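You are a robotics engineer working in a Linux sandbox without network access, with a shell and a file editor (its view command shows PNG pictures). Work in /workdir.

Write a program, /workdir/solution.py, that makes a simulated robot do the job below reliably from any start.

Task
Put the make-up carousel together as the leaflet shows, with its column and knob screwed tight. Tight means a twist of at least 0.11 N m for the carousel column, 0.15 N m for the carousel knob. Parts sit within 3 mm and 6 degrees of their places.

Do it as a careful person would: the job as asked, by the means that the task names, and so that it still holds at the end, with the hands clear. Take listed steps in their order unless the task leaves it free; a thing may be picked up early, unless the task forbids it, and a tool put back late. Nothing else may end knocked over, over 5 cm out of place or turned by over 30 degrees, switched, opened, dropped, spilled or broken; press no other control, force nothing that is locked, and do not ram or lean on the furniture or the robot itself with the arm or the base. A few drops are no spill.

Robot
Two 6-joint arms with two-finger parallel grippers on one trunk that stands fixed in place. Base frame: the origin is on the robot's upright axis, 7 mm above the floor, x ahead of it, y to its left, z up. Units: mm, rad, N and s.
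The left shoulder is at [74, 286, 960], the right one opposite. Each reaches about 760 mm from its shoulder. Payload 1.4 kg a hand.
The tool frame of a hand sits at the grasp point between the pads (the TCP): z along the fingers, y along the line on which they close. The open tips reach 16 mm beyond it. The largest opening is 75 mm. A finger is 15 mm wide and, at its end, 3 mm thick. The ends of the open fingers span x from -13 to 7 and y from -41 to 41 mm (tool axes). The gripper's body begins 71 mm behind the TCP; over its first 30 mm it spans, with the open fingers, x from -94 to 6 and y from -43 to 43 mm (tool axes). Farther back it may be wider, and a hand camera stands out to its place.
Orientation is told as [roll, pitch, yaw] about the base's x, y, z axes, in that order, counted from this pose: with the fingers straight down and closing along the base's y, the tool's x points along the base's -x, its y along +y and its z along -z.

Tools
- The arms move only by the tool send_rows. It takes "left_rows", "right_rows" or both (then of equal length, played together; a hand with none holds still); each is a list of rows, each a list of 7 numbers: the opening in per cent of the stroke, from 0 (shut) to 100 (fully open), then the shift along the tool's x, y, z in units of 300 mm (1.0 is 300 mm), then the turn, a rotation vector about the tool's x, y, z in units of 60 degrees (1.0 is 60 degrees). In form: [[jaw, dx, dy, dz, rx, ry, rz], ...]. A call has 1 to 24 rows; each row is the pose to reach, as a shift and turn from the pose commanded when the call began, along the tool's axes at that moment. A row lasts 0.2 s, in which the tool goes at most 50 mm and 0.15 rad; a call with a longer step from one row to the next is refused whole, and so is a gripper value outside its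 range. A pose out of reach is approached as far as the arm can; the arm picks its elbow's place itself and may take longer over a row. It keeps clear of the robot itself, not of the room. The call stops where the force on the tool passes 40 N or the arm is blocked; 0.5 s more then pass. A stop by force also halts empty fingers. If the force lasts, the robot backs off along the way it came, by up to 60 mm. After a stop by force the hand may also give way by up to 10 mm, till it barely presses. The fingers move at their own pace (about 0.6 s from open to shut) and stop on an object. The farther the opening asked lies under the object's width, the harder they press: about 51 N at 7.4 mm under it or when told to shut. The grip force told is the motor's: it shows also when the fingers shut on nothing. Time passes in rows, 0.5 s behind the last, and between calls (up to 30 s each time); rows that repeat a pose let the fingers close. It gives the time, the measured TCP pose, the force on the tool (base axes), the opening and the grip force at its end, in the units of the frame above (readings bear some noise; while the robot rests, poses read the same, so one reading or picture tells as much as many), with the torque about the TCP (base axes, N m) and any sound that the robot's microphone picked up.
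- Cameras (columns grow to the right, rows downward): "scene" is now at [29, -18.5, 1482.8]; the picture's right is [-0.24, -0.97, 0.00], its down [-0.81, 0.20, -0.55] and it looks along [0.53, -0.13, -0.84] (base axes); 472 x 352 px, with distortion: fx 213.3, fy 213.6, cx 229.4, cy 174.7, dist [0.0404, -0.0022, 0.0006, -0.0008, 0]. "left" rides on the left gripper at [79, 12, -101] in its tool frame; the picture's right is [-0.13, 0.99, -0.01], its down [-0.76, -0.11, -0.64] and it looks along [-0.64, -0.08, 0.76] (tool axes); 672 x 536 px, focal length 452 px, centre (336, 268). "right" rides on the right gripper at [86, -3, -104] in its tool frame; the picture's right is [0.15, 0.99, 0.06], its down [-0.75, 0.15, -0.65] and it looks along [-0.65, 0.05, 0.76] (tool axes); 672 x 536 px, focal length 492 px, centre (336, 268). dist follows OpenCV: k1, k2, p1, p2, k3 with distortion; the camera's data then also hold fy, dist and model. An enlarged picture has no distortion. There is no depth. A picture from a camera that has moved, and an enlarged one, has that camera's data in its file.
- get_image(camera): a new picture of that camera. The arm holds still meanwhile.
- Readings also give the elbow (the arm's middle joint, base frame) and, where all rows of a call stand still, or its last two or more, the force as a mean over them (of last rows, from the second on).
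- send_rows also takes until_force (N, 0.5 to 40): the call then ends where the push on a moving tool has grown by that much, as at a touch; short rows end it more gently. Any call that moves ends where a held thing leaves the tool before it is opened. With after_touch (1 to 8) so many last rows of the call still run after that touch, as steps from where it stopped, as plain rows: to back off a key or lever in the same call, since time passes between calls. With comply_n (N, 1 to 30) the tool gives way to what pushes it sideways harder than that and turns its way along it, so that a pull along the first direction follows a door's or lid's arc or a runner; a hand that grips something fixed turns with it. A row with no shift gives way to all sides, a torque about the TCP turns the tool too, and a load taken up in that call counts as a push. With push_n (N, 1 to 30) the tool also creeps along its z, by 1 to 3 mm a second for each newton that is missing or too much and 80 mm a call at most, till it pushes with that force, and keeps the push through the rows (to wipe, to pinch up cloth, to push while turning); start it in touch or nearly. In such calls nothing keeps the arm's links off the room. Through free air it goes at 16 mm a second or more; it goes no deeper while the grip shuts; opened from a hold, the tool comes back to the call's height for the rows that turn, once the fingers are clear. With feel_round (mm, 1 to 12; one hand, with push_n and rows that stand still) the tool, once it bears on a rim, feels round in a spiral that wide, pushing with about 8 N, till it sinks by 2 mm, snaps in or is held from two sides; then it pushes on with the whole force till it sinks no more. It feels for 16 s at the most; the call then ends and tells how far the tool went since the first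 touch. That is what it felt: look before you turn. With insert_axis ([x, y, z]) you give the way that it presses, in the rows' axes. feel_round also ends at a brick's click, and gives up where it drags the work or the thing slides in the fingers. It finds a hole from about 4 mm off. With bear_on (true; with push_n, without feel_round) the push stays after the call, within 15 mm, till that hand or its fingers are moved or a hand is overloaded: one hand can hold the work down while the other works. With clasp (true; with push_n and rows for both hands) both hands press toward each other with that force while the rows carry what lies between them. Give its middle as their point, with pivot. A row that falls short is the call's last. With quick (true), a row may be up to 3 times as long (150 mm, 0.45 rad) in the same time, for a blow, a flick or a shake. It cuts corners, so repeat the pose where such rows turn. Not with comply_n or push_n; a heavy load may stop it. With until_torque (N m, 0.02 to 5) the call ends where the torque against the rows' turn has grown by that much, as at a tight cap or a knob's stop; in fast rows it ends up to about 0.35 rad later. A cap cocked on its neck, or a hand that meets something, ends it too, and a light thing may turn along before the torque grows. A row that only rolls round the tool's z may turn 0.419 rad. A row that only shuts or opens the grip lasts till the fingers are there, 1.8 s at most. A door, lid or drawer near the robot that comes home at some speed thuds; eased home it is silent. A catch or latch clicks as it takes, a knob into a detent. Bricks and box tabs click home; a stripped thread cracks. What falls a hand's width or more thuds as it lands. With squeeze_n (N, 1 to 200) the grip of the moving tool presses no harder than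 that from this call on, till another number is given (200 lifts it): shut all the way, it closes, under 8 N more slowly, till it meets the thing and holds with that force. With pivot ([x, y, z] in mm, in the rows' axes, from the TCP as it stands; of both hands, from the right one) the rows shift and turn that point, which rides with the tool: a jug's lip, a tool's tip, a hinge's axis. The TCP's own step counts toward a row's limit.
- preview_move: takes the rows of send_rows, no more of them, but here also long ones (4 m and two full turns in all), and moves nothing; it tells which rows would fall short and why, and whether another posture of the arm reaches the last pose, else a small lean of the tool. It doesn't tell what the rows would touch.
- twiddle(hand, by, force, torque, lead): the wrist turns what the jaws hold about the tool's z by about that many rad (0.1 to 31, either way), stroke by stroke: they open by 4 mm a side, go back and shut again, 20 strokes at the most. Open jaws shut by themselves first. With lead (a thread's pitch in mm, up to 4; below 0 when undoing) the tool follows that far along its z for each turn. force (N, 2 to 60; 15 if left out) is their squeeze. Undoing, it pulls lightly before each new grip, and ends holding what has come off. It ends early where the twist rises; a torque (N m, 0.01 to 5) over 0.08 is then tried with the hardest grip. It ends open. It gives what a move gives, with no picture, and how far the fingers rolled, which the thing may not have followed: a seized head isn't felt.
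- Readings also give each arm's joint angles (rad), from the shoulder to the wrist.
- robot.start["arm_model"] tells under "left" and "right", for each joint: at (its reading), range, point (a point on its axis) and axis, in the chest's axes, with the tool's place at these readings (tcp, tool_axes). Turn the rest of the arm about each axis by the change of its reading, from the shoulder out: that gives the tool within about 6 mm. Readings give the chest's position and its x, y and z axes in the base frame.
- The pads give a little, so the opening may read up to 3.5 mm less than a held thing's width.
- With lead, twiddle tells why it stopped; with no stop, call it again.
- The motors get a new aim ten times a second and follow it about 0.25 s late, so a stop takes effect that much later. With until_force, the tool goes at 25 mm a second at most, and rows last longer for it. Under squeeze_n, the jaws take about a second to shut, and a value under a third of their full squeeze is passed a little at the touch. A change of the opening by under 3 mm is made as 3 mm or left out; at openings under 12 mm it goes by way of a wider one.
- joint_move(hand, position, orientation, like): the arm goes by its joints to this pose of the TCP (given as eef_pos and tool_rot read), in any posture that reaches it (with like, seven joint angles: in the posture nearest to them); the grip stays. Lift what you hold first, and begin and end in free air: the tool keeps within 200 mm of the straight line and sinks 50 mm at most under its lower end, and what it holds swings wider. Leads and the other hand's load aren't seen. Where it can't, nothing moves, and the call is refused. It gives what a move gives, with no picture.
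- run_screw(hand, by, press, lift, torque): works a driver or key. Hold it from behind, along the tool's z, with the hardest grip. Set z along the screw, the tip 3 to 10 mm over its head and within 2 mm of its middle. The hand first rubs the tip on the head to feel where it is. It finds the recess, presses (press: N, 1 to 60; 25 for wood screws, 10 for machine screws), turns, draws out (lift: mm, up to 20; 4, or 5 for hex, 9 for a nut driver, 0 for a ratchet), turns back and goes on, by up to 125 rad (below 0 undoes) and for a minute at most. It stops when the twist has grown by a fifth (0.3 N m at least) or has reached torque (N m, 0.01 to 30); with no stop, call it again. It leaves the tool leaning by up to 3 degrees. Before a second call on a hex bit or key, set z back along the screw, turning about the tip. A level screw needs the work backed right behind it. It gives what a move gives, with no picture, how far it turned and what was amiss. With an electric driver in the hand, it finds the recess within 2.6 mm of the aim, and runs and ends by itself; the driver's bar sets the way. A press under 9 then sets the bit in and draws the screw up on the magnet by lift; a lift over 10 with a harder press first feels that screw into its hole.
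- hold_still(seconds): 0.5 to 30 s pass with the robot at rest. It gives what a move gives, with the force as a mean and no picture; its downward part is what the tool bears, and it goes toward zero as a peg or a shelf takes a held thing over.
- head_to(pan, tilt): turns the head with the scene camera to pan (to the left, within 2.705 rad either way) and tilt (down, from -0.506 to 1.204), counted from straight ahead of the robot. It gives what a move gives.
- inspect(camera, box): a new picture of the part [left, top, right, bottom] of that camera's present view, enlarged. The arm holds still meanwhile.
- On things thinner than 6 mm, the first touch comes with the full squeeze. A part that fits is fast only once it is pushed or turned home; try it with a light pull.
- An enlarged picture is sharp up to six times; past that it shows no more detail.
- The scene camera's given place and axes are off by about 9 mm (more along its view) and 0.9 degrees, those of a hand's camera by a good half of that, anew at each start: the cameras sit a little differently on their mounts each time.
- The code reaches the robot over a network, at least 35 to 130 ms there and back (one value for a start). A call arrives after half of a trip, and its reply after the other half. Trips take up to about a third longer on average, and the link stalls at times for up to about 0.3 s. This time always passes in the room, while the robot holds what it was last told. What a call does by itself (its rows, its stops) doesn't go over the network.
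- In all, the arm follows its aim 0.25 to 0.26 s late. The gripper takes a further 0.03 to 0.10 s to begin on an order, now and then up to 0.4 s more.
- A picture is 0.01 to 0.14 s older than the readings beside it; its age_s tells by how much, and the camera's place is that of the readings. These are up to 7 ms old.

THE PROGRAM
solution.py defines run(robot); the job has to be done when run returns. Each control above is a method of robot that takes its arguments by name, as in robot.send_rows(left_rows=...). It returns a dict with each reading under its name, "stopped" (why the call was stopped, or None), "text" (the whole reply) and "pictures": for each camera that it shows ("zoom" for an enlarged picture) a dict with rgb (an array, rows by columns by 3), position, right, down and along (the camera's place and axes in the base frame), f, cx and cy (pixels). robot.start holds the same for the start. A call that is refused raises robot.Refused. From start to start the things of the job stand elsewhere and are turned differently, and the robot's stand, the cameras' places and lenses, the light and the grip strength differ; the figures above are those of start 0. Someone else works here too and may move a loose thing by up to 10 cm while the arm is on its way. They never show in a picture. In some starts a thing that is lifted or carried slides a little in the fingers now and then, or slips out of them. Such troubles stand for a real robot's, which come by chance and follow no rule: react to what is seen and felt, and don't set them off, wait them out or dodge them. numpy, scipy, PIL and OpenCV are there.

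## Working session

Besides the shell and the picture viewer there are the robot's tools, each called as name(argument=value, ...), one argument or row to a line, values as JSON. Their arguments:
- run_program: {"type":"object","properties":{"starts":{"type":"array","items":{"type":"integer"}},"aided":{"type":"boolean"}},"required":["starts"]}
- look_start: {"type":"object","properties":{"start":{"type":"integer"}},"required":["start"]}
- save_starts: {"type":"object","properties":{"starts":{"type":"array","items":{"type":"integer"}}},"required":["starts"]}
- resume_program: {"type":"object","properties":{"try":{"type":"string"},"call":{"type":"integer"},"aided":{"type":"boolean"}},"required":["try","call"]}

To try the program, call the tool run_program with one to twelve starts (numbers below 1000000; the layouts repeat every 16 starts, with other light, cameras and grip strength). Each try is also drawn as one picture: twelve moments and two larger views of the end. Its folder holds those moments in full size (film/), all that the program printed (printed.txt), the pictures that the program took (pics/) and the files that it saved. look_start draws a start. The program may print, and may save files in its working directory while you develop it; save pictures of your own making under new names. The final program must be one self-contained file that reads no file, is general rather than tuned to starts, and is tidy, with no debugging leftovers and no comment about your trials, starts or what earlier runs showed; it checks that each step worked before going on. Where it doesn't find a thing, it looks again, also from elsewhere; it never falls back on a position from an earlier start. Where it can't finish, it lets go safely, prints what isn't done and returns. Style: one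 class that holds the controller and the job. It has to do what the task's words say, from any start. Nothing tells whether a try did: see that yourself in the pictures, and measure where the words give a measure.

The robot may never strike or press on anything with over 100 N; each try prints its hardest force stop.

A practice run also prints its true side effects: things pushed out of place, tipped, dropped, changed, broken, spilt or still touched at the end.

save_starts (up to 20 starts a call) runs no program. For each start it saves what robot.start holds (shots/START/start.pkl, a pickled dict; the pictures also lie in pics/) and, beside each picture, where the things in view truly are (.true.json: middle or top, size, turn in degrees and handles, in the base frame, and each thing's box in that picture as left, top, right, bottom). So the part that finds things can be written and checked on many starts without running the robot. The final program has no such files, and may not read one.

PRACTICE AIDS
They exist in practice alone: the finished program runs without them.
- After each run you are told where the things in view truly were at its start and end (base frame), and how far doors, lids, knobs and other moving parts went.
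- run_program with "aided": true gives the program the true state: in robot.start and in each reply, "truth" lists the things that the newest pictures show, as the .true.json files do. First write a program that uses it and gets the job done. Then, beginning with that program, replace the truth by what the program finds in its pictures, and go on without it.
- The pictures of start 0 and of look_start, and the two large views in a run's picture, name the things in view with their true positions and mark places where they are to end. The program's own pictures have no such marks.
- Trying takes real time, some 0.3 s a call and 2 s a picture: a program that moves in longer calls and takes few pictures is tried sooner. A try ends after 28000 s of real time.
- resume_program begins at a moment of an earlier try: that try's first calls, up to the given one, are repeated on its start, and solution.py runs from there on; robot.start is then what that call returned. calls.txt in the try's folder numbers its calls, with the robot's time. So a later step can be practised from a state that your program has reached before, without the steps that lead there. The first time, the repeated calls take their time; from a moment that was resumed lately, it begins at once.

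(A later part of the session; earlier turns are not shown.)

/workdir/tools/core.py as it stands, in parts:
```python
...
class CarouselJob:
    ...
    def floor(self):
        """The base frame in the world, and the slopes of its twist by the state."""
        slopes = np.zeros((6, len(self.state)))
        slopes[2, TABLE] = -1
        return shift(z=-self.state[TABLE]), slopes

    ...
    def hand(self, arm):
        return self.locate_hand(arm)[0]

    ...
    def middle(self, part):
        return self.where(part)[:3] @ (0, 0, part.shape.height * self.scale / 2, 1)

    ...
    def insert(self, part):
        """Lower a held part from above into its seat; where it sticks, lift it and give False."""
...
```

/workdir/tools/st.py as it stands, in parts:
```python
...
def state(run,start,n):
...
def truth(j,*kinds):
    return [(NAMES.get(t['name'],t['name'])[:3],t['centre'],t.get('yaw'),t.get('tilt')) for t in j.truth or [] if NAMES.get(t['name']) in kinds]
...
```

```bash
cd /workdir && cat src/f_job.py
```

```text
    # ------------------------------------------------------------ fitting

    def place_foot(self):
        """Set the foot where both arms can work on it."""
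        self.next_part("foot")
        spot = self.choose_spot()
        self.reserved = np.r_[spot, self.lower.shape.radius * self.scale + 10][None]
        self.clear_ground(self.reserved, self.foot)
        goals = shift(*spot)[None]
        self.take(self.foot, goals)
        self.set_down(self.foot, goals)
        self.confirm(self.foot)
        self.put(self.foot, shift(*self.foot.pose[:3, 3]), np.zeros(6), kept=(1, 1, 1, 1, 1, 0))
        self.foot.fitted = True

    def risk(self, part):
        """How likely it is that taking a part upsets others: through the holder, or at once."""
        if part.kind != "divider":
            return 0
        foot = apply(self.where(part), self.scale * segment_edge((-35, 0, 9), (35, 0, 9))[:, :3])
        play = 0 if self.holder.pose is None else self.distance(self.holder, foot).min()
        return min(self.grips_here(part)[1].min(), 40) - np.clip(play, -2, 6) + 10 * part.doubted

    def next_part(self, kind):
        """A part of a kind that is still to be fitted; it is searched for if need be."""
        for search in (self.survey, lambda: self.search(kind), None):
            parts = [part for part in self.known() if part.kind == kind and not part.fitted]
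            if parts:
                begun = [part for part in parts if part.arm or part.parent]
                return begun[0] if begun else min(
                    parts, key=lambda part: self.risk(part) + self.mishaps ** 3 * self.random.random())
            if search:
                search()
        raise RuntimeError(f"a {kind} is nowhere to be seen")

    def free_seats(self, kind):
        seats = self.scaled(PLACES[kind].seats)
        for part in self.of_kind(kind):
            if part.fitted:
                seats = seats[length((seats - part.seat)[:, :3, 3]) > 10]
        return seats

    def carrier_for(self, part):
        return self.of_kind(PLACES[part.kind].on)[0]

    def seat_of(self, part):
        """Where a part is to sit, in the world."""
        return self.where(self.carrier_for(part)) @ part.seat

    def offset(self, part):
        """A part's pose, counted from its seat."""
        return inverse(self.seat_of(part)) @ self.where(part)

    def lower_to(self, part, height, lean=None):
        """Lower a held part gently to a height over its seat; False if it sticks before.

        With a lean, it is kept in line with a spot that far from the seat's middle.
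        """
        def offset():
            return (self.where(part) - self.seat_of(part))[:3, 3]

        aim = offset()[2]
        while offset()[2] > height:
            if aim < offset()[2] - 9:
                return False
            step = np.clip(offset()[2] - height, 2.5, 2.5 if lean is not None else 8)
            aside = (0, 0) if lean is None else np.clip(0.6 * (lean - offset())[:2], -1.2, 1.2)
            self.nudge(part.arm, np.r_[aside, -step])
            aim -= step
        return True

    def on_stud(self, part):
        """Look whether a held part has come down round its stud, and hasn't swung aside in the fingers."""
        self.relax(part.arm)
        self.check_hold(part, self.lower, slip=1)
        offset = shift(z=-PLACES[part.kind].thread) @ self.offset(part)
        return length(offset[:3, 3]) < 5 and offset[2, 2] > np.cos(8 * DEG)

    def insert(self, part):
        """Lower a held part from above into its seat; where it sticks, lift it and give False."""
        arm, place = part.arm, PLACES[part.kind]
        mouth, plate = place.mouth * self.scale, part.kind == "divider"
        # A divider comes down clear of the hub, then finds its slot by leaning on it.
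        outward = unit(self.where(self.carrier_for(part))[:3, :2] @ part.seat[:2, 3]) * plate
        for spare, tolerance in ((13, 1.5), (5, 0.8)):
            self.check_hold(part, self.carrier_for(part))
            self.steer(part, shift(*2 * outward + (mouth + spare) * UP) @ self.seat_of(part), tolerance)
        if plate:
            self.nudge(arm, -2.5 * outward)
        self.lower_to(part, mouth + 0.5, -outward)
        # Circling would only spin the tier under a divider.
        for radius in (0,) if plate else (0, 3, 6):
            if radius:
                self.nudge(arm, 7 * UP)
                self.wiggle(arm, radius)
            if self.lower_to(part, mouth - 6):
                self.lower_to(part, place.thread + 2.5)
            *aside, height = self.offset(part)[:3, 3]
            if height < place.thread + 3 or np.hypot(*aside) > (3.5 if place.thread else 8):
                break
        self.loosen(self.foot, 0.5 * NUDGED)
        if self.offset(part)[2, 3] < place.thread + 4 and (not place.thread or self.on_stud(part)):
            return True
        self.steer(part, shift(z=mouth + 15 - self.offset(part)[2, 3]) @ self.where(part), pace=5)
        self.loosen(part, 0.5 * SLIPPED, self.hand(arm))
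        return False

    def lay_on(self, kind):
        """Bring the next part of a kind to its seat, or to the start of its thread."""
        part, place = self.next_part(kind), PLACES[kind]
        carrier, seats = self.carrier_for(part), self.free_seats(kind)
        for _ in range(3):
            self.take(part, self.where(carrier) @ seats)
            arm, frame = part.arm, self.where(carrier)
            part.seat = inverse(frame) @ self.bring_over(part, frame @ seats, place.mouth * self.scale + 28)
            if self.insert(part) or self.insert(part):
                break
            if kind == "divider":
                self.present(part)
        else:
            raise RuntimeError(f"the {kind} doesn't go into its seat")
        self.let_go(part, shift(z=place.thread) @ self.seat_of(part), (1, 1, 3, 0.04, 0.04, 0.04), carrier)
        self.check_seat(part, arm, place.thread)

    def confirm(self, part):
        """Make sure that a part was seen where it is thought to be."""
        missed = part.seen is False and part in self.movable()
        part.doubted |= missed
        if not part.seen:
            self.look(self.head_view(self.middle(part)), [part])
        if part.seen is False or (missed and not part.seen and self.mishaps < ATTEMPTS / 2):
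            raise RuntimeError(f"the {part.kind} isn't where it should be")

    def sits(self, part, thread):
        """Whether a part is in its seat, or on the start of its thread above it."""
        offset = shift(z=-thread) @ self.offset(part)
        angles = turn_vector(offset @ turn("z", -heading(offset) * (part.shape.fold == 1)))
        # A part that is down on a pin is in place, though it hides what it has pushed along.
        weights = (1, 1, 1) if part.kind in COUNTS else (0.2, 0.2, 1)
        return length(offset[:3, 3] * weights) < 2.5 + thread / 3 and length(angles) < 5 * DEG

    def check_seat(self, part, arm, thread=0):
        """Look till a part is seen to sit right, and take it as fitted from then on."""
        part.fitted, views = False, self.views_of(part, arm)
        while not (part.seen and self.sits(part, thread)):
            view = next(views, None)
            if view is None:
                raise RuntimeError(f"the {part.kind} doesn't sit right")
            self.loosen(self.foot, 0.5 * NUDGED)
            self.loosen(part, (1, 1, 2, 0.03, 0.03, 0.03))
            self.look(view)
        spin = turn("z", heading(self.offset(part)) * (part.shape.fold > 2))
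        if part is self.lower:
            self.foot.pose = shift(*(self.where(part) - self.seat_of(part))[:2, 3]) @ self.foot.pose
        self.put(part, shift(z=thread) @ self.seat_of(part) @ spin,
                 (0.3, 0.3, 0.4 + thread / 3, 0.005, 0.005, 0.01), part.parent,
                 kept=(0, 0, 0, 0, 0, part.shape.fold > 2))
        part.fitted = True

    # ------------------------------------------------------------ screwing

    def screwing_grips(self, arm, part, ignored=()):
        """Rings of grips on a part's top, in clockwise order; and which the arm has room for."""
        style = part.style
        hands = style.hands[style.hands[:, 2, 2] < -0.6]
        grips = spins(48)[::-1] @ self.scaled(style.contacts[-1]) @ hands[:, None]
        poses = shift(z=[[[0]], [[-8]]]) @ self.where(part) @ grips
        free = np.isfinite(self.pose_costs(arm, poses, self.opening_for(style), (part, *ignored)))
        free &= joint_room(self.joints_at(arm, poses)) > 1.5 * JOINT_SPARE
        free &= joint_room(self.joints_at(arm, backed_off(poses, 45 * ABOVE))) > 0
        return grips, free.all(0)

    def tier_grips(self, tier):
        """Grips on a fitted tier: on the upper one's rim, or on the lower one's dividers from outside."""
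        if tier is self.upper:
            return self.grips(tier, tier.style).poses.reshape(-1, 4, 4)
        spin, depth, tilt = grid((0, np.pi), (10, 22), np.r_[-55:-30:5, 45:80:5] * DEG)
        return (self.scaled(SLOTS[:, None] @ shift(depth, 0, 38)) @ turn("z", spin) @ TOOL_DOWN
                @ turn("y", -tilt) @ shift(1.5, 0, -10)).reshape(-1, 4, 4)

    def plan_brace(self, arm, part):
        """The grip on the lower tier that leaves an arm most room, and if loose parts block it."""
        helper, braces = self.other(arm), self.tier_grips(self.lower)
        grips, good = self.screwing_grips(arm, part, (helper,))
        swept = self.balls_at(arm, self.where(part) @ grips[good], STROKE)
        poses = self.where(self.lower) @ braces
        now, cleared = (self.approach_costs(helper, poses, PINCH, (arm, *ignored), RISE * BEHIND)
                        for ignored in ((), self.movable()))
        costs = np.minimum(now, cleared + 3)
        for k in np.flatnonzero(np.isfinite(costs)):
            free = good.copy()
            free[good] = ball_gaps(swept, self.balls_at(helper, poses[k], 3)).min(-1) > ARMS_APART + 5
            costs[k] += 40 / (len(best_stroke(grips, free)) + 1)
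        if np.isinf(costs.min()):
            raise RuntimeError("there is no room to hold the carousel")
        return braces[costs.argmin()], np.isinf(now[costs.argmin()])

    def brace(self, arm, part):
        """Have the other hand hold the lower tier while an arm screws a part."""
        helper = self.other(arm)
        grip, blocked = self.plan_brace(arm, part)
        if blocked:
            hand = self.where(self.lower) @ grip
            balls = np.vstack([self.balls_at(helper, backed_off(hand, share * RISE * BEHIND), STROKE)
                               for share in (0, 0.5, 1)])
            self.clear_ground(balls[balls[:, 2] - balls[:, 3] < 75] + (0, 0, 0, 5))
            self.park(arm)
        self.reach_for(helper, self.lower, grip, PINCH, RISE * BEHIND)
        self.set_jaw(helper, 0, 45)
        if helper.opening < 0.8:
            raise RuntimeError("the fingers missed the divider")

    def sweep(self, arm, poses, **options):
        """Take the hand through poses, pressing down a little and losing its sideways lag."""
        lag = (arm.aim - arm.read)[:3, 3]
        self.play(arm, [shift(*lag[:2] * fade, -4) @ self.reading_for(arm, pose)
                        for pose, fade in zip(poses, np.linspace(1, 0, len(poses)))], **options)

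    def run_down(self, arm, part):
        """Turn a part stroke by stroke; True once it withstands the twist.

        A stroke starts with a firm grip, which tightens a part that is down. It goes
        on with a light one, which slips where the part meets its seat.
        """
        grips = best_stroke(*self.screwing_grips(arm, part))
        if len(grips) < 7:
            raise RuntimeError(f"there is no room to turn the {part.kind}")
        opening = self.opening_for(part.style)
        self.reach_for(arm, part, grips[0], opening, 45 * ABOVE)
        for turns in np.arange(0, MOST_TURNS, (len(grips) - 1) / 48):
            height = max(PLACES[part.kind].thread - PITCH * turns, 0)
            poses = shift(z=height - self.offset(part)[2, 3]) @ self.where(part) @ grips
            self.settle(arm, poses[0], 1.5)
            self.set_jaw(arm, 0)
            if arm.opening < 0.7 * part.style.width:
                raise RuntimeError(f"the fingers missed the {part.kind}")
            for step in range(1, 6):
                self.sweep(arm, poses[[step, step]])
                twist = self.reply[arm.name + "_wrist_torque"][2]
                if twist < SNUG and step > 1:
                    break
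                if twist > TIGHT or step == 5:
                    return True
            self.sweep(arm, poses[step:], squeeze_n=10)
            self.relax(arm)
            self.set_jaw(arm, opening)
            reached = length(turn_vector(inverse(poses) @ self.hand(arm))).argmin()
            self.sweep(arm, poses[reached::-1])
        return False

    def misalignment(self, tier):
        """Look how far a tier is turned from its heading, give or take sixths of a turn."""
        view = self.head_view(self.middle(tier))
        self.observe_turn(view, tier)
        self.look(view)
        if tier is self.lower:
            return wrap(heading(self.where(tier)) - SIDEWAYS, 60 * DEG)
        angle = heading(self.offset(tier))
        tier.seat = tier.seat @ turn("z", angle - wrap(angle, 60 * DEG))
        return wrap(angle, 60 * DEG)

    def align(self, tier, arms, tolerance):
        """Swing a tier round its axis to its heading, with one of the arms."""
        grips = self.tier_grips(tier)
        for _ in range(3):
            for arm in arms:
                self.park(arm)
            turns = turn("z", -self.misalignment(tier) * np.arange(3) / 2)
            if abs(heading(turns[-1])) < tolerance:
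                return
            hands = self.where(tier) @ turns[::2, None] @ grips
            costs = np.sum([lean_costs(hands) + self.approach_costs(arm, hands, PINCH, (), RISE * BEHIND)
                            for arm in arms], 1)
            if np.isinf(costs.min()):
                return
            side, way = np.unravel_index(costs.argmin(), costs.shape)
            arm, grip = arms[side], grips[way]
            self.reach_for(arm, tier, grip, PINCH, RISE * BEHIND)
            self.set_jaw(arm, 0, 10)
            for pose in self.where(tier) @ turns[1:]:
                self.move(arm, pose @ grip, 4)
            self.settle(arm, pose @ grip, 1.5)
            self.put(tier, pose, (0.3, 0.3, 0.3, 0.005, 0.005, 0.05), tier.parent)
            self.loosen(self.foot, 0.5 * NUDGED)
            self.back_off(arm, PINCH, RISE * BEHIND)
        self.park(arm)

    def screw(self, kind):
        """Screw a part tight, while the other hand keeps the carousel from turning along."""
        part = self.of_kind(kind)[0]
        arm = self.nearest_arm(part)
        arm, helper = (arm, self.other(arm)) if self.mishaps % 4 < 2 else (self.other(arm), arm)
        if part.seen is False:
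            self.check_seat(part, arm, PLACES[kind].thread / 2)
        self.align(self.lower, self.arms, 4.5 * DEG)
        self.brace(arm, part)
        if part is self.knob:
            self.align(self.upper, [arm], 3.5 * DEG)
        tight = self.run_down(arm, part)
        self.loosen(self.foot, 0.5 * NUDGED)
        self.back_off(arm, self.opening_for(part.style))
        self.back_off(helper, PINCH, RISE * BEHIND)
        self.park(helper)
        if not tight:
            raise RuntimeError(f"the {kind} doesn't get tight")
        self.put(part, self.seat_of(part), (0.5, 0.5, 3, 0.02, 0.02, 0), part.parent)
        self.set_jaw(arm, STROKE)
        self.look(self.hand_view(arm))
        self.check_seat(part, arm)
        part.tight = True
        self.survey()

    # ------------------------------------------------------------ the whole job

    def search(self, kind):
        """Look over the table with the hands' cameras till a loose part of a kind shows."""
        for arm, x, y in itertools.product(self.arms[::-1], (420, 600), (90, 320)):
            poses = self.viewpoints(arm, np.array([x, y * arm.side, 0]), 380)
            if len(poses) and not any(part.kind == kind for part in self.loose()):
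                self.park(self.other(arm))
                arm.jaw = STROKE
                self.travel(arm, poses[(poses @ arm.mount)[:, 2, 2].argmin()])
                view = self.hand_view(arm)
                self.look(view)
                self.find_all(view)

    def prepare(self):
        """Find the parts, and learn the errors of the arms and cameras on them."""
        self.note(self.robot.head_to(pan=0, tilt=0.97))
        self.survey()
        if len(self.known()) < 5:
            raise RuntimeError("the parts are not to be seen")
        for arm in self.arms:
            self.calibrate(arm)
        self.survey()
        self.prepared = True

    def withdraw(self, arm):
        """Open the fingers a little and draw them away from things, the way that has most room."""
        opening = min(arm.opening + 14, STROKE)
        aways = 50 * np.array([ABOVE, BEHIND, (ABOVE + BEHIND) / 2])
        poses = np.array([[backed_off(self.hand(arm), share * away) for share in (0.3, 0.6, 1)]
                          for away in aways])
        gaps = self.gaps(arm, move_balls(poses, self.moving_balls(arm, opening))).min(2)
        self.back_off(arm, opening, aways[np.minimum(gaps, 10).sum(1).argmax()])

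    def recover(self):
        """After a mishap: get the hands clear and see anew where everything is."""
        for arm in sorted(self.arms, key=lambda arm: -arm.read[2, 3]):
            part, gap = self.held(arm), self.gaps(arm, self.robot_balls(arm)).min()
            if part:
                self.set_jaw(arm, 0, part.style.squeeze)
                if not self.still_held(part):
                    self.lose(part)
            if self.held(arm):
                self.move(arm, shift(z=40 * (gap < 60)) @ self.hand(arm))
                if part.kind == "divider":
                    return
                self.set_down(part, self.resting_places(part))
            elif gap < 20:
                self.withdraw(arm)
        self.survey()

    def check_work(self):
        """Make sure that the fitted parts still sit right, and get the hands clear."""
        self.survey()
        for part in [part for part in self.known() if part.parent and part.seen is False]:
            self.check_seat(part, self.nearest_arm(part))
        for arm in self.arms:
            self.park(arm)

    def give_up(self):
        """Leave what the hands hold on the table, and get them clear."""
        self.recover()
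        for arm in self.arms:
            if self.held(arm):
                self.set_down(self.held(arm), self.resting_places(self.held(arm)))
            self.park(arm)

    def persist(self, step, *arguments):
        """Carry a step out, starting over after mishaps; False if it doesn't succeed."""
        for self.mishaps in range(ATTEMPTS):
            try:
                if self.mishaps:
                    self.recover()
                step(*arguments)
                return True
            except (RuntimeError, ValueError, self.robot.Refused) as trouble:
                print(f"Trouble: {trouble}.")
        return False

    def steps_left(self):
        """What is still to be done, in the leaflet's order."""
        steps = [] if self.prepared else [("finding the parts", self.prepare)]
        if not self.foot.fitted:
            steps.append(("placing the foot", self.place_foot))
        for kind, place in PLACES.items():
            for part in self.of_kind(kind):
                if not part.fitted:
                    steps.append((f"fitting the {kind}", self.lay_on, kind))
                if place.thread and not part.tight:
                    steps.append((f"tightening the {kind}", self.screw, kind))
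        return steps

    def run(self):
        for _ in range(MOST_STEPS):
            if not self.steps_left():
                self.persist(self.check_work)
            if not (self.steps_left() and self.persist(*self.steps_left()[0][1:])):
                break
        left = ", ".join(step[0] for step in self.steps_left())
        if left:
            self.persist(self.give_up)
        print(f"Not done: {left}." if left else "The carousel is built.")


def run(robot):
    CarouselJob(robot).run()
```

```bash
cd /workdir && sed -n '183,236p;375,607p' src/c_estimate.py
```

```text
    def lose(self, part):
        part.pose = part.parent = part.arm = part.seen = None
        part.fitted = part.tight = False

    def in_holder(self, part):
        return part.kind == "divider" and not (part.arm or part.parent) and part.pose[2, 2] > 0.93

    def robot_balls(self, arm):
        """Balls that fill an arm and its hand, in the world."""
        return np.r_[move_balls(self.hand(arm), hand_balls(arm.opening, arm.mount[:3, 3])),
                     move_balls(self.floor()[0], arm_balls(arm.frames))]

    # ------------------------------------------------------------ seeing

    def view_from(self, picture, arm=None):
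        """A view, with what stands in the way of sight at this moment."""
        view = make_view(picture, arm)
        if arm:
            self.note_pose(arm, view.given @ inverse(arm.mount))
        view.balls = move_balls(inverse(self.locate_camera(view)[0]),
                                np.vstack([self.robot_balls(each) for each in self.arms]))
        return view

    def hand_view(self, arm):
        return self.view_from(self.robot.get_image(camera=arm.name)["pictures"][arm.name], arm)

    def in_sight(self, view, part, pose, seen, points):
        """Which points of a part can be seen; pose is in the world, seen in the camera."""
        local = apply(seen, points)
        shown = in_picture(view, project(view, local)) & (local[:, 2] > 40)
        if not shown.any():
            return shown
        eye = inverse(seen)[:3, 3]
        shown &= ~hidden_by_part(part.shape, points / self.scale, eye / self.scale, -0.4)
        shown &= ~hidden_by_balls(view.balls, local, np.zeros(3))
        line = unit(local.mean(0))
        size = length(local - local.mean(0)).max()
        for other in self.known():
            if other is part:
                continue
            frame = inverse(pose) @ self.where(other)
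            middle = (seen @ frame)[:3] @ (0, 0, other.shape.height / 2, 1)
            reach = size + 1.1 * np.hypot(other.shape.radius, other.shape.height / 2)
            if length(middle - line * (middle @ line)) < reach:
                both = apply(inverse(frame), np.r_[points, [eye]]) / self.scale
                shown &= ~hidden_by_part(other.shape, both[:-1], both[-1], 0)
        return shown

    def visible_edges(self, view, part, pose, seen):
        edges = outline(part.shape, inverse(seen)[:3, 3] / self.scale, part.marked) * self.scale
        if self.in_holder(part):
            edges = edges[edges[:, 2] > 12]
        return edges[self.in_sight(view, part, pose, seen, edges[:, :3])]

    def head_view(self, point):
        """A close view of a point from the head."""
        local = inverse(self.locate_camera(self.overview)[0])[:3] @ np.r_[point, 1]
        return self.view_from(self.enlarged(local[:2] / local[2], 1300))

    def table_view(self):
        """A sharp view of the whole table, pieced together from enlarged pictures."""
        focal, size = 850, np.array([1340, 670])
        whole = np.zeros((*size[::-1], 3), np.uint8)
        for bearing in itertools.product((-0.52, 0.52, 0), (-0.1925, 0.1925)):
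            tile = self.enlarged(np.array(bearing), focal)
            ratio = focal / tile["f"]
            offset = size / 2 - 0.5 - ratio * (np.array([tile["cx"], tile["cy"]]) - 0.5)
            cv2.warpAffine(np.asarray(tile["rgb"], np.uint8), np.c_[np.eye(2) * ratio, offset],
                           size.tolist(), whole, borderMode=cv2.BORDER_TRANSPARENT)
        return self.view_from(dict(tile, rgb=whole, f=focal, cx=size[0] / 2, cy=size[1] / 2))

    # ------------------------------------------------------------ finding

    def view_colours(self, view):
        """The colour masks of a view of the table."""
        x, y = grid(np.arange(420, 740, 4), np.arange(-500, 200, 4))
        pixels = project(view, apply(inverse(self.locate_camera(view)[0]), np.c_[x, y, 0 * x]))
        pixels = np.r_[pixels[in_picture(view, pixels)], [view.size / 3]]
        return colour_masks(table_tints(view.image, pixels))

    def map_table(self, view):
        """Map how far each spot lies from the table's rim and from foreign things."""
        pixels = project(view, apply(inverse(self.locate_camera(view)[0]), MAP_POINTS))
        colours = self.view_colours(view)
        bare, lit = (sample(colours[colour], pixels) > 0.5 for colour in ("table", "lit"))
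        _, labels, sizes, _ = cv2.connectedComponentsWithStats(
            cv2.erode(lit.astype(np.uint8), np.ones((5, 5))))
        largest = labels == 1 + sizes[1:, cv2.CC_STAT_AREA].argmax()
        table = cv2.fillConvexPoly(np.zeros(bare.shape, np.uint8),
                                   cv2.convexHull(cv2.findNonZero(largest.astype(np.uint8))), 1)
        self.table_room = MAP_CELL * cv2.distanceTransform(table, cv2.DIST_L2, 5)
        foreign = table & ~bare & (sample(self.unexplained(view), pixels) > 0.5)
        _, labels, sizes, _ = cv2.connectedComponentsWithStats(
            cv2.morphologyEx(foreign, cv2.MORPH_OPEN, np.ones((3, 3))))
        foreign = (labels > 0) & (sizes[labels, cv2.CC_STAT_AREA] > 50)
        self.free_room = MAP_CELL * cv2.distanceTransform(np.uint8(~foreign), cv2.DIST_L2, 5)

    def rest_poses(self, part, way):
        """Poses of a part that rests on the table in a way; propped up, it has its middle at the origin."""
        shape, yaws = part.shape, spins(36)
        centred = shift(z=-shape.height * self.scale / 2)
        if way == PROPPED:
            flat = shape.height < shape.radius
            tilts = np.radians([0, 12, 24, 36] if flat else [0, 20, 40, 60, 75, 90, 110])
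            return (spins(24)[:, None] @ turn("x", tilts) @ centred).reshape(-1, 4, 4)
        if part.kind == "divider":
            if way == USUAL:
                return spins(72)[:36] @ shift(z=8 * self.scale)
            leans = turn("x", np.radians([0, 20, 40, 60, 75, 90])) @ turn("y", [0.2, 0, 0, 0, 0, 0])
            heights = shift(z=self.scale * np.array([31, 31, 28, 23, 16, 8]))
            return (yaws[:, None] @ heights @ leans @ centred).reshape(-1, 4, 4)
        if (shape.colour, way) == ("gold", USUAL) or (part.kind, way) == ("cup", TOPPLED):
            return yaws @ shift(z=shape.radius * self.scale) @ turn("y", 90 * DEG) @ centred
        return np.eye(4)[None]

    def likely_poses(self, view, part, rests, colours, fresh):
        """The places on the table where a part's colour and outline match best."""
        camera = inverse(self.locate_camera(view)[0])
        coloured = colours[part.shape.colour]
        density, grown = cv2.blur(coloured * fresh, (25, 25)), cv2.dilate(coloured, np.ones((3, 3)))
        border = edge_directions(cv2.merge([cv2.GaussianBlur(30 * coloured, (0, 0), 1)] * 3))
        view = Record(**{**vars(view),
                         "fields": {0: (edge_field(view, 0) + border) * fresh[..., None]}})
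        dx, dy = grid(*[np.arange(-51, 52, 3.0)] * 2)
        height = (rests[0] @ (0, 0, part.shape.height * 0.8, 1))[2]
        poses, scores = [np.zeros((0, 4, 4))], [[]]
        for x, y in zip(*grid(np.arange(290, 900, 105), np.arange(-680, 640, 105))):
            spots = np.c_[x + dx, y + dy, height + 0 * dx]
            near = sample(density, project(view, apply(camera, spots))[None])[0] > 0.06
            near &= (on_map(self.table_room, spots) > 0) & (self.reach_to(spots).min(0) < 790)
            for rest in rests if near.any() else ():
                eye = inverse(camera @ shift(x, y) @ rest)[:3, 3] / self.scale
                edges = outline(part.shape, eye, part.shape.fold <= 2)
                edges = thinned(edges[~hidden_by_part(part.shape, edges[:, :3], eye, -0.4)], 48)
                trial = shift(x + dx[near], y + dy[near]) @ rest
                points = apply(camera @ trial, coloured_points(part.shape, eye)[:20] * self.scale)
                covered = sample(grown, project(view, points)).mean(1)
                match = edge_match(view, edges * self.scale, camera @ trial, 1.5)
                match *= np.minimum(covered / (0.8 if part.kind == "divider" else 0.25), 1) ** 2
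                best = np.argsort(-match)[:40]
                poses.append(trial[best])
                scores.append(match[best])
        poses = np.vstack(poses)[np.argsort(-np.concatenate(scores))]
        return spaced(poses, 11, 8 + COUNTS.get(part.kind, 0))

    def silhouettes(self, view, parts, margin=1):
        """A mask of the pixels that show one of the parts, with a margin of so many more."""
        camera = inverse(self.locate_camera(view)[0])
        mask = np.zeros(view.image.shape[:2], np.float32)
        for part in parts:
            for piece in part.shape.pieces:
                points = apply(camera @ self.where(part), piece * self.scale)
                if points[:, 2].min() > 20:
                    hull = cv2.convexHull(project(view, points).round().astype(np.int32))
                    cv2.fillConvexPoly(mask, hull, 1)
        return cv2.dilate(mask, np.ones((2 * margin + 1,) * 2))

    def unexplained(self, view, ignored=()):
        return 1 - self.silhouettes(view, [part for part in self.known() if part not in ignored])

    def supports(self, part, way):
        """The parts on which another may rest in a way."""
        if way != PROPPED:
            return [self.holder] * (part.kind == "divider")
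        return [other for other in (self.lower, self.upper, self.foot)[:3 - self.lower.fitted]
                if other.pose is not None and other is not part and not other.arm]

    def let_fall(self, view, part, pose):
        """A pose, moved along the line of sight till the part meets the table or another part."""
        points = apply(pose, part.shape.inside * self.scale)
        steps = np.outer(np.arange(-60, 90, 2), unit(points.mean(0) - self.locate_camera(view)[0][:3, 3]))
        moved = (points + steps[:, None]).reshape(-1, 3)
        gaps = np.min([moved[:, 2]] + [self.distance(other, moved) for other in self.known()], 0)
        meets = (gaps.reshape(len(steps), -1) < 1).sum(1) > 2
        return shift(*steps[(meets[1:] > meets[:-1]).argmax()]) @ pose

    def sightings(self, view, part, way, colours):
        """The poses in which a view may show a part that rests in a way."""
        rests, supports = self.rest_poses(part, way), self.supports(part, way)
        fresh = self.unexplained(view, supports)
        if way != PROPPED:
            return self.likely_poses(view, part, rests, colours, fresh)
        return [self.let_fall(view, part, pose) for support in supports
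                for pose in self.likely_poses(view, part, shift(z=self.middle(support)[2] + 10) @ rests,
                                              colours, fresh * self.silhouettes(view, [support], 20))]

    def looks_right(self, view, part, seen, colours):
        """Whether a part, so seen, has its colour; and, unless it is propped up, bare table round it."""
        def share(colour, points):
            return sample(colours[colour], project(view, apply(seen, points))[None]).mean()

        shape = part.shape
        covered = share(shape.colour, coloured_points(shape, inverse(seen)[:3, 3]) * self.scale)
        if part.kind == "divider" and (
                covered < 0.55 or share("plum", shape.edges[:, :3] * 1.25 - 6 * UP) > 0.8
                or share("pink", shape.inside) > share("plum", shape.inside) + 0.5):
            return False
        # Only its stud tells one end of the column from the other.
        if part is self.column and share("table", circle_edge(6, 102)[:, :3] * self.scale) > 0.85:
            return False
        around = apply(inverse(self.where(part)) @ shift(*self.middle(part)[:2]),
                       circle_edge(max(shape.radius, shape.height / 2) + 22, 0)[:, :3])
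        return covered > 0.45 if part.way == PROPPED else covered > 0.2 and share("table", around) > 0.2

    def overlaps(self, part):
        """Whether a part, where it is thought to be, would run into another."""
        points = apply(self.where(part), part.shape.inside * self.scale)
        least = 6 if part.kind == "divider" and part.upright else -0.5 if part.upright else -2
        return any(self.distance(other, points).min() < least
                   for other in self.known() if other not in (part, self.holder))

    def distance(self, part, points):
        """Signed distance of points in the world from a part."""
        local = apply(inverse(self.where(part)), points) / self.scale
        return distance_to(part.shape, local) * self.scale

    def doubts(self, part):
        """How often such a part was thought to be where this one is, to no avail."""
        return sum(kind == part.kind and length(point - self.middle(part)) < 25 for kind, point in self.mistakes)

    def try_out(self, view, part, way, pose, colours):
        """Fit a lost part that may rest at a pose in a way; None unless the view bears that out."""
        plate = part.kind == "divider"
        askew = way == PROPPED or (plate and way == TOPPLED)
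        lean = 0.03 if part.kind in ("divider", "knob", "column") or way != USUAL else 0.001
        resting = (8, 0.15, 0.15) if askew else (20 * lean, lean, lean)
        least = SURE_FIT + 0.06 if askew else GOOD_FIT if plate else SURE_FIT
        fresh = self.unexplained(view, self.supports(part, way))
        part.way, part.marked, part.upright = way, part.shape.fold <= 2 and not askew, 0 if askew else np.inf
        self.put(part, pose, (3 + 3 * askew, 3, *resting, 4 * lean))
        fit = (way == PROPPED or not self.overlaps(part)) and self.fit(view, part, sighted=True)
        good = (fit and fit.score > least and fit.facing > 0.3 * askew and len(fit.edges) > 35 * askew
                and self.looks_right(view, part, fit.pose, colours)
                and sample(fresh, project(view, apply(fit.pose, part.shape.inside))[None]).mean() > 0.1)
        doubts, part.pose = self.doubts(part), None
        if not good:
            return None
        part.doubted = way != USUAL or doubts > 0 or (self.prepared and (plate or fit.score < SURE_FIT + 0.12))
        fit.guess, fit.spreads = (way, pose), (200, 200, *resting, 20 * lean)
        fit.merit = (fit.score - 0.3 - 0.05 * (way == PROPPED)) * np.sqrt(len(fit.edges)) / (1 + 9 * doubts)
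        return fit

    def find(self, view, kind, ways, earlier=()):
        """Search a view of the table for the lost parts of one kind that rest in one of the ways."""
        lost = [part for part in self.of_kind(kind) if part.pose is None]
        if not lost:
            return
        colours, wanted = self.view_colours(view), len(lost)
        guesses = [(way, pose) for way in ways for pose in self.sightings(view, lost[0], way, colours)]
        fits = [self.try_out(view, lost[0], *guess, colours) for guess in (*earlier, *guesses)]
        fits = sorted(filter(None, fits), key=lambda fit: -fit.merit)
        for first in fits:
            fit = (lost and first.score > fits[0].score - 0.1
                   and self.try_out(view, lost[0], *first.guess, colours))
            if fit:
                part = lost.pop(0)
                self.put(part, fit.guess[1], fit.spreads)
                self.update(fit)
                if part.shape.fold > 2:
                    self.observe_turn(view, part)
        if len(lost) < wanted:
            self.find(view, kind, ways, [fit.guess for fit in fits])

    def find_all(self, view):
        """Search a view for the lost parts; after every other mishap, also where they may have fallen."""
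        fallen = self.prepared and self.mishaps % 2
        for kind in SEARCH_ORDER:
            if kind != "divider":
                self.find(view, kind, (USUAL, TOPPLED, PROPPED)[:1 + self.prepared + fallen])
                continue
            if fallen:
                self.find(view, kind, (TOPPLED, PROPPED))
            self.find(view, kind, [USUAL])
            if view is self.overview:
                self.find_holder(view)
        for kind in SEARCH_ORDER:
            self.find(view, kind, [TOPPLED])

    def forget_missing(self, view):
        """Give up the places of the loose parts that a view of the table doesn't bear out."""
        camera, colours = inverse(self.locate_camera(view)[0]), self.view_colours(view)
        for part in self.loose():
            if part.seen and part.kind == "divider" and not part.parent:
                part.seen = bool(self.looks_right(view, part, camera @ self.where(part), colours))
            if part.seen is False:
                self.lose(part)
```

```bash
cd /workdir && bash tools/ov.sh 039 107 3 520 446 451 467 485 491 510 && python - <<'P'
import sys; sys.path.insert(0,'/workdir/tools')
from st import *
for n in (444,446,451,467,485,491,510):
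    j,v=state(39,107,n); a=j.arms[1]
    print(n,truth(j,'column'), j.column.pose is not None and j.middle(j.column).round(1), 'hand',j.hand(a)[:3,3].round(1), 'z',j.hand(a)[:3,2].round(2),'y',j.hand(a)[:3,1].round(2), j.floor()[0][:3,3].round(1))
P
grep -n "TOWS" -A6 src/a_geometry.py | head -20; sh tools/lg.sh 039 1019 470 540 | grep -A16 "tow column" | head -40
```

```text
444 [('col', [749.0, -47.0, 756.0], 64.0, 90)] [745.  -52.2  15.7] hand [527.2 -88.5 135.3] z [ 0.42 -0.26 -0.87] y [0.54 0.84 0.  ] [   0.     0.  -742.3]
446 [('col', [749.0, -47.0, 756.0], 64.0, 90)] [745.  -52.2  15.7] hand [716.2 -90.6  91.9] z [ 0.76  0.27 -0.58] y [-0.34  0.94 -0.  ] [   0.     0.  -742.3]
451 [('col', [749.0, -47.0, 756.0], 64.0, 90)] [745.3 -52.   15.7] hand [716.2 -95.9  47.2] z [ 0.76  0.27 -0.59] y [-0.34  0.94 -0.02] [   0.     0.  -741.6]
467 [('col', [774.0, -45.0, 756.0], -27.0, 90)] [684.8 -87.   15.7] hand [ 171.6 -559.5  257.6] z [ 0.01  0.   -1.  ] y [0.9  0.43 0.01] [   0.     0.  -741.1]
485 [('col', [774.0, -45.0, 756.0], -27.0, 90)] [766.5 -49.6  18.5] hand [723.6 -72.3  84.2] z [ 0.86  0.14 -0.5 ] y [-0.38  0.82 -0.43] [   0.     0.  -741.4]
491 [('col', [774.0, -45.0, 756.0], -27.0, 90)] [770.1 -50.2  14.8] hand [732.9 -84.7  43.4] z [ 0.85  0.13 -0.5 ] y [-0.39  0.81 -0.44] [   0.     0.  -741.3]
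510 [('col', [786.0, -39.0, 756.0], -18.0, 90)] [710.7 -85.3  13.5] hand [ 171.5 -559.7  256.7] z [-0.01  0.   -1.  ] y [ 0.9   0.43 -0.01] [   0.    0. -741.]
549:TOWS = {
550-    "ring": [(0, 0, 13, 0)],
551-    "lower tier": [(60, 0, 14, 0)],
552-    "upper tier": [(x, y, 12, 0) for x in (36, 48) for y in (-16, 0, 16)],
553-    "column": [(0, 0, 12, 62), (0, 0, 6, 42), (0, 0, 98, 18)],
554-    "knob": [(0, 0, 23, 62), (0, 0, 32, 36), (0, 0, 5, 33), (0, 0, 13, 25)],
555-    "cup": [(0, 0, 30, 74), (0, 0, 50, 60), (0, 0, 10, 60)],
492 tow column
492 reach_for right column [-6.7 6.6 -0.4] 42
494 look r 2.0 col58 cup49
496 settled 0 [0.2 -0.6 1.2] 0.4d lag [-0. -2. -4.] room 0.15
497 look r 0.9 col54
498 settled 0 [-0.4 0.1 -3.1] 0.6d lag [-0. -2. -1.] room 0.07
500 jaw 30.7 14.2
504 survey
511 look H low70 div69 div71 div70 div70 div72 div74 col72(13.2,17d) upp74 kno73 cup76 cup75 cup71 hol54
511 tow column
511 reach_for right column [-7.7 1.4 -2.2] 42
513 look r 1.1 col52 cup55(0.1,3d)
518 settled 3 [0.6 0.3 -0.5] 0.4d lag [-1. -1. -1.] room 0.39
519 look r 0.5 col55 cup52
521 settled 1 [-0.4 0. 1.3] 0.1d lag [1. -2. -3.] room 0.29
523 jaw 30.9 15.3
527 survey
534 look H low71 div69 div71 div71 div70 div72 div74 col72(10.8,2d) upp74 kno72 cup76 cup75 cup71 hol54
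534 pick column view #2
534 reach_for right column [-7.5 2. 42.1] 47.60
536 look r 0.4 col55 cup!38
540 settled 2 [0.2 0.2 -1. ] 0.4d lag [-0. -1. 0.] room 0.22
```

```bash
cd /workdir && cat src/d_motion.py
```

```text
    # ------------------------------------------------------------ planning

    def other(self, arm):
        return self.arms[arm is self.arms[0]]

    def held(self, arm):
        return next((part for part in self.known() if part.arm is arm), None)

    def scaled(self, poses):
        """Poses within a part of scale 1, for the parts' true size."""
        out = poses.copy()
        out[..., :3, 3] *= self.scale
        return out

    def joints_at(self, arm, poses):
        """Roughly what the joints would read with the hand at poses in the world."""
        base, twist = self.floor()[0] @ arm.base, self.state[arm.base_slot]
        plain = joints_for(base, poses)
        change = wrap(joints_for(base @ motion(twist), poses) - plain)
        change *= ELBOW_SLACK / np.maximum(abs(change[..., 2:3]), ELBOW_SLACK)
        errors = self.state[arm.error_slot][:JOINT_ERRORS.size].reshape(6, -1) * JOINT_ERRORS
        return plain + change - errors[:, 0] + (twist[5], 0, 0, 0, 0, 0)

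    def reading_for(self, arm, pose):
        """The tool pose that the motors would tell with the hand at a pose in the world."""
        read = joint_frames(arm.base, self.joints_at(arm, pose).clip(JOINT_LOW, JOINT_HIGH))[-1]
        for _ in range(6):
            joints = joints_for(arm.base, read).clip(JOINT_LOW, JOINT_HIGH)
            twists = error_twists(joint_frames(arm.base, joints), joints, arm.directions)
            there = Record(**{**vars(arm), "read": read, "joints": joints, "twists": twists})
            read = read @ inverse(self.hand(there)) @ pose
        return read

    def shortfall(self, arm, pose):
        """By how much a hand would miss a pose for the limits of its joints."""
        read = self.reading_for(arm, pose)
        return length((within_reach(arm.base, read) - read)[:3, 3])

    def gaps(self, arm, balls, ignored=()):
        """How far each of an arm's balls is from all else, up to some centimetres."""
        points, radii = balls[..., :3].reshape(-1, 3), balls[..., 3].ravel()
        foreign = np.hypot(on_map(self.free_room, points),
                           np.maximum(points[:, 2] - FOREIGN_HEIGHT, 0))
        distance = np.min([points[:, 2], foreign, length(points[:, :2]) - TRUNK_RADIUS], 0)
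        for part in self.known():
            if part.arm is not arm and part not in ignored:
                reach = np.hypot(part.shape.radius, part.shape.height / 2) + 45
                near = length(points - self.middle(part)) < reach + radii
                distance[near] = np.minimum(distance[near], self.distance(part, points[near]))
        if self.other(arm) not in ignored:
            others = self.robot_balls(self.other(arm))
            others = np.r_[others[:56:7], others[others[:, 3] > 8]]
            low, high = others[:, :3].min(0) - 130, others[:, :3].max(0) + 130
            near = ((points > low) & (points < high)).all(1)
            apart = (cdist(points[near], others[:, :3]) - others[:, 3]).min(1) - ARMS_APART
            distance[near] = np.minimum(distance[near], apart)
        return (distance - radii).reshape(balls.shape[:-1])

    def moving_balls(self, arm, opening):
        """Balls round a hand, with more to spare away from its tips, in tool axes."""
        balls = hand_balls(opening, arm.mount[:3, 3])
        balls[:, 3] += np.clip(-balls[:, 2] / 20, 0, 3)
        return balls

    def balls_at(self, arm, poses, opening):
        """Balls round an arm and its hand, for hand poses in the world."""
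        links = arm_balls(joint_frames(self.floor()[0] @ arm.base, self.joints_at(arm, poses)))
        return np.concatenate([move_balls(poses, self.moving_balls(arm, opening)), links], -2)

    def pose_costs(self, arm, poses, opening, ignored=()):
        """How awkward each hand pose is; infinite if it is impossible."""
        shape, poses = poses.shape[:-2], poses.reshape(-1, 4, 4)
        balls = self.moving_balls(arm, opening)
        costs, room = np.full(len(poses), np.inf), joint_room(self.joints_at(arm, poses))
        above_table = (poses[:, 2, :3] @ balls[:, :3].T + poses[:, 2, 3:] > balls[:, 3]).all(1)
        good = np.flatnonzero((room > JOINT_SPARE) & above_table)
        for some in (good[first:first + 1000] for first in range(0, len(good), 1000)):
            body = self.balls_at(arm, poses[some], opening)
            gaps = self.gaps(arm, body, ignored)
            cost = (3 * np.maximum(0.3 - room[some], 0)
                    + 0.02 * length(np.maximum(np.minimum(2 * body[..., 3], 10) - gaps, 0)))
            costs[some] = np.where(gaps.min(1) > 0, cost, np.inf)
        # Each mishap makes it likelier that things are done another way.
        return costs.reshape(shape) + 0.2 * self.mishaps * self.random.random(shape)

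    def approach_costs(self, arm, poses, opening, ignored=(), away=RISE * ABOVE):
        """The costs of hand poses with the way to them, at whose start the fingers are wide open."""
        costs = self.pose_costs(arm, poses, opening, ignored)
        for share, width in ((1, STROKE), (0.5, opening), (0.2, opening)):
            good = np.isfinite(costs)
            costs[good] = np.maximum(costs[good], self.pose_costs(
                arm, backed_off(poses[good], share * away), width, ignored))
        return costs

    def grips(self, part, style):
        """The hand's poses on a part, in its frame, by way and by spin or roll; and the ways' costs."""
        ways = self.scaled(style.contacts)[:, None] @ style.rolls @ style.hands[:, None]
        balls = move_balls(ways, self.moving_balls(self.arms[0], self.opening_for(style)))
        gaps = self.scale * distance_to(part.shape, balls[..., :3].reshape(-1, 3) / self.scale)
        clear = (gaps.reshape(balls.shape[:-1]) > balls[..., 3]).all((2, 3))
        poses = style.spins[:, None] @ ways[clear][:, None]
        return Record(style=style, poses=poses.reshape(clear.sum(), -1, 4, 4),
                      costs=(style.costs * clear)[clear])

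    def opening_for(self, style):
        return min(style.opening * self.scale, STROKE)

    def holding_costs(self, part, poses, hands):
        """How awkward it is to hold a part so; the way onto a stud has to be well in sight."""
        return lean_costs(hands) + sight_costs(hands) * (part.shape.colour == "gold") * (poses[..., 2, 3] > 40)

    def grip_costs(self, part, poses, grips):
        """The costs of grips on a part at some poses, by arm, pose, way and spin."""
        hands = poses[:, None, None] @ grips.poses
        return grips.costs[:, None] + self.holding_costs(part, poses[:, None, None], hands) + [
            self.approach_costs(arm, hands, self.opening_for(grips.style), (part, self.other(arm)))
            for arm in self.arms]

    def clear_way(self, arm, pose):
        """Joint angles along a way to a hand pose that keeps arm and load clear; and how clear.

        A load is carried low and away from the table's rim.
        """
        if joint_room(self.joints_at(arm, pose)) < -JOINT_SPARE:
            raise RuntimeError(f"the {arm.name} arm doesn't reach that far")
        balls, load = self.moving_balls(arm, max(arm.opening, arm.jaw)), self.held(arm)
        if load:
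            skin = np.r_[thinned(np.vstack(load.shape.pieces), 90), load.shape.inside[:20]]
            balls = np.r_[balls, np.c_[apply(load.pose, skin * self.scale), np.full(len(skin), 2)]]
        base = self.floor()[0] @ arm.base
        ends = np.array([arm.joints, joints_for(arm.base, self.reading_for(arm, pose))])
        errors = joints_for(base, np.array([self.hand(arm), pose])) - ends
        share = np.linspace(0, 1, 33)
        eased = share ** 2 * (3 - 2 * share)
        blend = np.c_[1 - eased, eased]
        bumps = np.c_[4 * share * (1 - share), 12 * share * (1 - share) ** 4, 12 * share ** 4 * (1 - share)]
        best, detours = None, LOADED_DETOURS if load else EMPTY_DETOURS
        for effort in range(300):
            detour = (detours[effort] if effort < len(detours) else best.detour
                      + self.random.normal(0, 0.2, (3, 6)) * (self.random.random((3, 6)) < 0.25))
            way = (blend @ ends + bumps @ detour).clip(JOINT_LOW, JOINT_HIGH)
            frames = joint_frames(base, way + blend @ errors)
            gaps = self.gaps(arm, np.concatenate(
                [move_balls(frames[-1], balls), arm_balls(frames)], 1)).min(1)
            wanted = np.minimum(gaps[0] + 80 * share, max(gaps[-1], -8) + 80 * (1 - share))
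            lack = np.maximum(np.minimum(wanted, 25) - gaps, 0)
            if load:
                inland = on_map(self.table_room, frames[-1][:, :3, 3])
                lack += 0.2 * np.maximum(min(inland[0], inland[-1], 80) - inland, 0)
            cost = length(lack) + 5 * np.linalg.norm(detour)
            if not best or cost < best.cost:
                best = Record(cost=cost, detour=detour, way=way, gaps=gaps, lack=lack.max(),
                              clear=(gaps > np.minimum(wanted, 8) - 4).all())
            if best.lack < 2 + effort / 30 and best.clear:
                break
        if not best.clear:
            raise RuntimeError(f"the {arm.name} arm has no clear way")
        return best.way, best.gaps

    # ------------------------------------------------------------ moving

    def play(self, arm, poses, **options):
        """Send the tool through poses, given as its motors would read them."""
        way = [arm.aim]
        for pose in (within_reach(arm.base, pose) for pose in poses):
            step = inverse(way[-1]) @ pose
            rows = max(length(step[:3, 3]) / 48, length(turn_vector(step)) / 0.145)
            way += list(straight(way[-1], pose, int(rows) + 1))
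        for first in range(1, len(way), 24):
            some = np.array(way[first:first + 24])
            steps = inverse(arm.aim) @ some
            rows = np.c_[np.full(len(some), min(100 * arm.jaw / STROKE, 100)),
                         steps[:, :3, 3] / 300, turn_vector(steps) / (60 * DEG)]
            self.note(self.robot.send_rows(**{arm.name + "_rows": rows.tolist()}, **options))
            arm.aim = arm.read if self.reply["stopped"] else some[-1]
            # Fingers that slide round a fitted part are told as having lost it.
            if "held thing" in str(self.reply["stopped"]) and not self.held(arm):
                return
            if self.reply["stopped"]:
                raise RuntimeError(f"the {arm.name} arm was stopped: {self.reply['stopped']}")
            if "out of reach" in self.reply["text"] or length((arm.aim - arm.read)[:3, 3]) > 90:
                self.stay(arm)
                raise RuntimeError(f"the {arm.name} arm fell short")

    def stay(self, arm):
        """Make the pose that an arm has got to its aim."""
        arm.aim = arm.read
        position, orientation, like = (self.reply[f"{arm.name}_{reading}"]
                                       for reading in ("eef_pos", "tool_rot", "joint angles"))
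        with contextlib.suppress(self.robot.Refused):
            self.note(self.robot.joint_move(hand=arm.name, position=position,
                                            orientation=orientation, like=like))

    def relax(self, arm):
        self.play(arm, straight(arm.aim, arm.read, 2))

    def set_jaw(self, arm, opening, squeeze=200):
        arm.jaw = opening
        self.play(arm, [arm.aim], squeeze_n=squeeze)

    def travel(self, arm, pose):
        """Take the hand to a pose by a clear way, slowly at its ends and close to things."""
        way, gaps = self.clear_way(arm, pose)
        if self.held(arm):
            way += joints_for(arm.base, arm.aim) - arm.joints
        poses = joint_frames(arm.base, way)[-1]
        steps = inverse(poses[:-1]) @ poses[1:]
        sizes = np.maximum(length(steps[:, :3, 3]) / 44, length(turn_vector(steps)) / 0.135)
        rows = np.r_[0, np.cumsum(sizes / np.clip(np.minimum(gaps[:-1], gaps[1:]) / 50, 0.3, 1))]
        count = np.arange(1, int(rows[-1]) + 4)
        done = np.cumsum(np.minimum(count, count[::-1]).clip(None, 3))
        joints = np.transpose([np.interp(done / done[-1] * rows[-1], rows, each) for each in way.T])
        self.play(arm, joint_frames(arm.base, joints)[-1])

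    def move(self, arm, pose, pace=15):
        """Go straight to a pose, by pace mm a row, allowing for the lag that the arm has now."""
        goal = self.reading_for(arm, pose) @ inverse(arm.read) @ arm.aim
        self.play(arm, straight(arm.aim, goal, int(length((goal - arm.aim)[:3, 3]) / pace) + 1))

    def nudge(self, arm, *steps):
        """Shift the hand's aim slowly by one step after the other."""
        way = [arm.aim]
        for step in steps:
            way += list(straight(way[-1], shift(*step) @ way[-1], int(length(step) / 2.5) + 1))
        self.play(arm, way[1:])

    def wiggle(self, arm, radius):
        """Circle the hand's aim outward to a radius and back to where it was."""
        share = np.arange(1, 25) / 24
        radii, angles = radius * np.sin(np.pi * share), 6 * np.pi * share
        self.play(arm, shift(radii * np.cos(angles), radii * np.sin(angles)) @ arm.aim)

    def settle(self, arm, pose, tolerance=1.0, point=None):
        """Nudge the hand till a point that goes with it (the TCP if none) is in place, or it sticks."""
        local = np.r_[0, 0, 0, 1] if point is None else inverse(pose) @ np.r_[point, 1]
        lag = arm.aim - arm.read
        for _ in range(10):
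            hand = self.hand(arm)
            miss = (pose - hand)[:3] @ local
            if length((arm.aim - arm.read - lag)[:3, 3]) > 10:
                break
            if length(turn_vector(inverse(pose) @ hand)) > 0.016:
                self.move(arm, pose, 3)
            elif length(miss * (1, 1, 0.4)) > tolerance:
                self.play(arm, [shift(*miss * np.clip(length(miss) / 5, 0.55, 0.9)) @ arm.aim])
            else:
                break

    def park(self, arm):
        pose = (self.floor()[0] @ shift(170, 560 * arm.side, 1000)
                @ turn("z", 65 * DEG * arm.side) @ TOOL_DOWN)
        if length((pose - self.hand(arm))[:3, 3]) > 40:
            self.travel(arm, pose)
```

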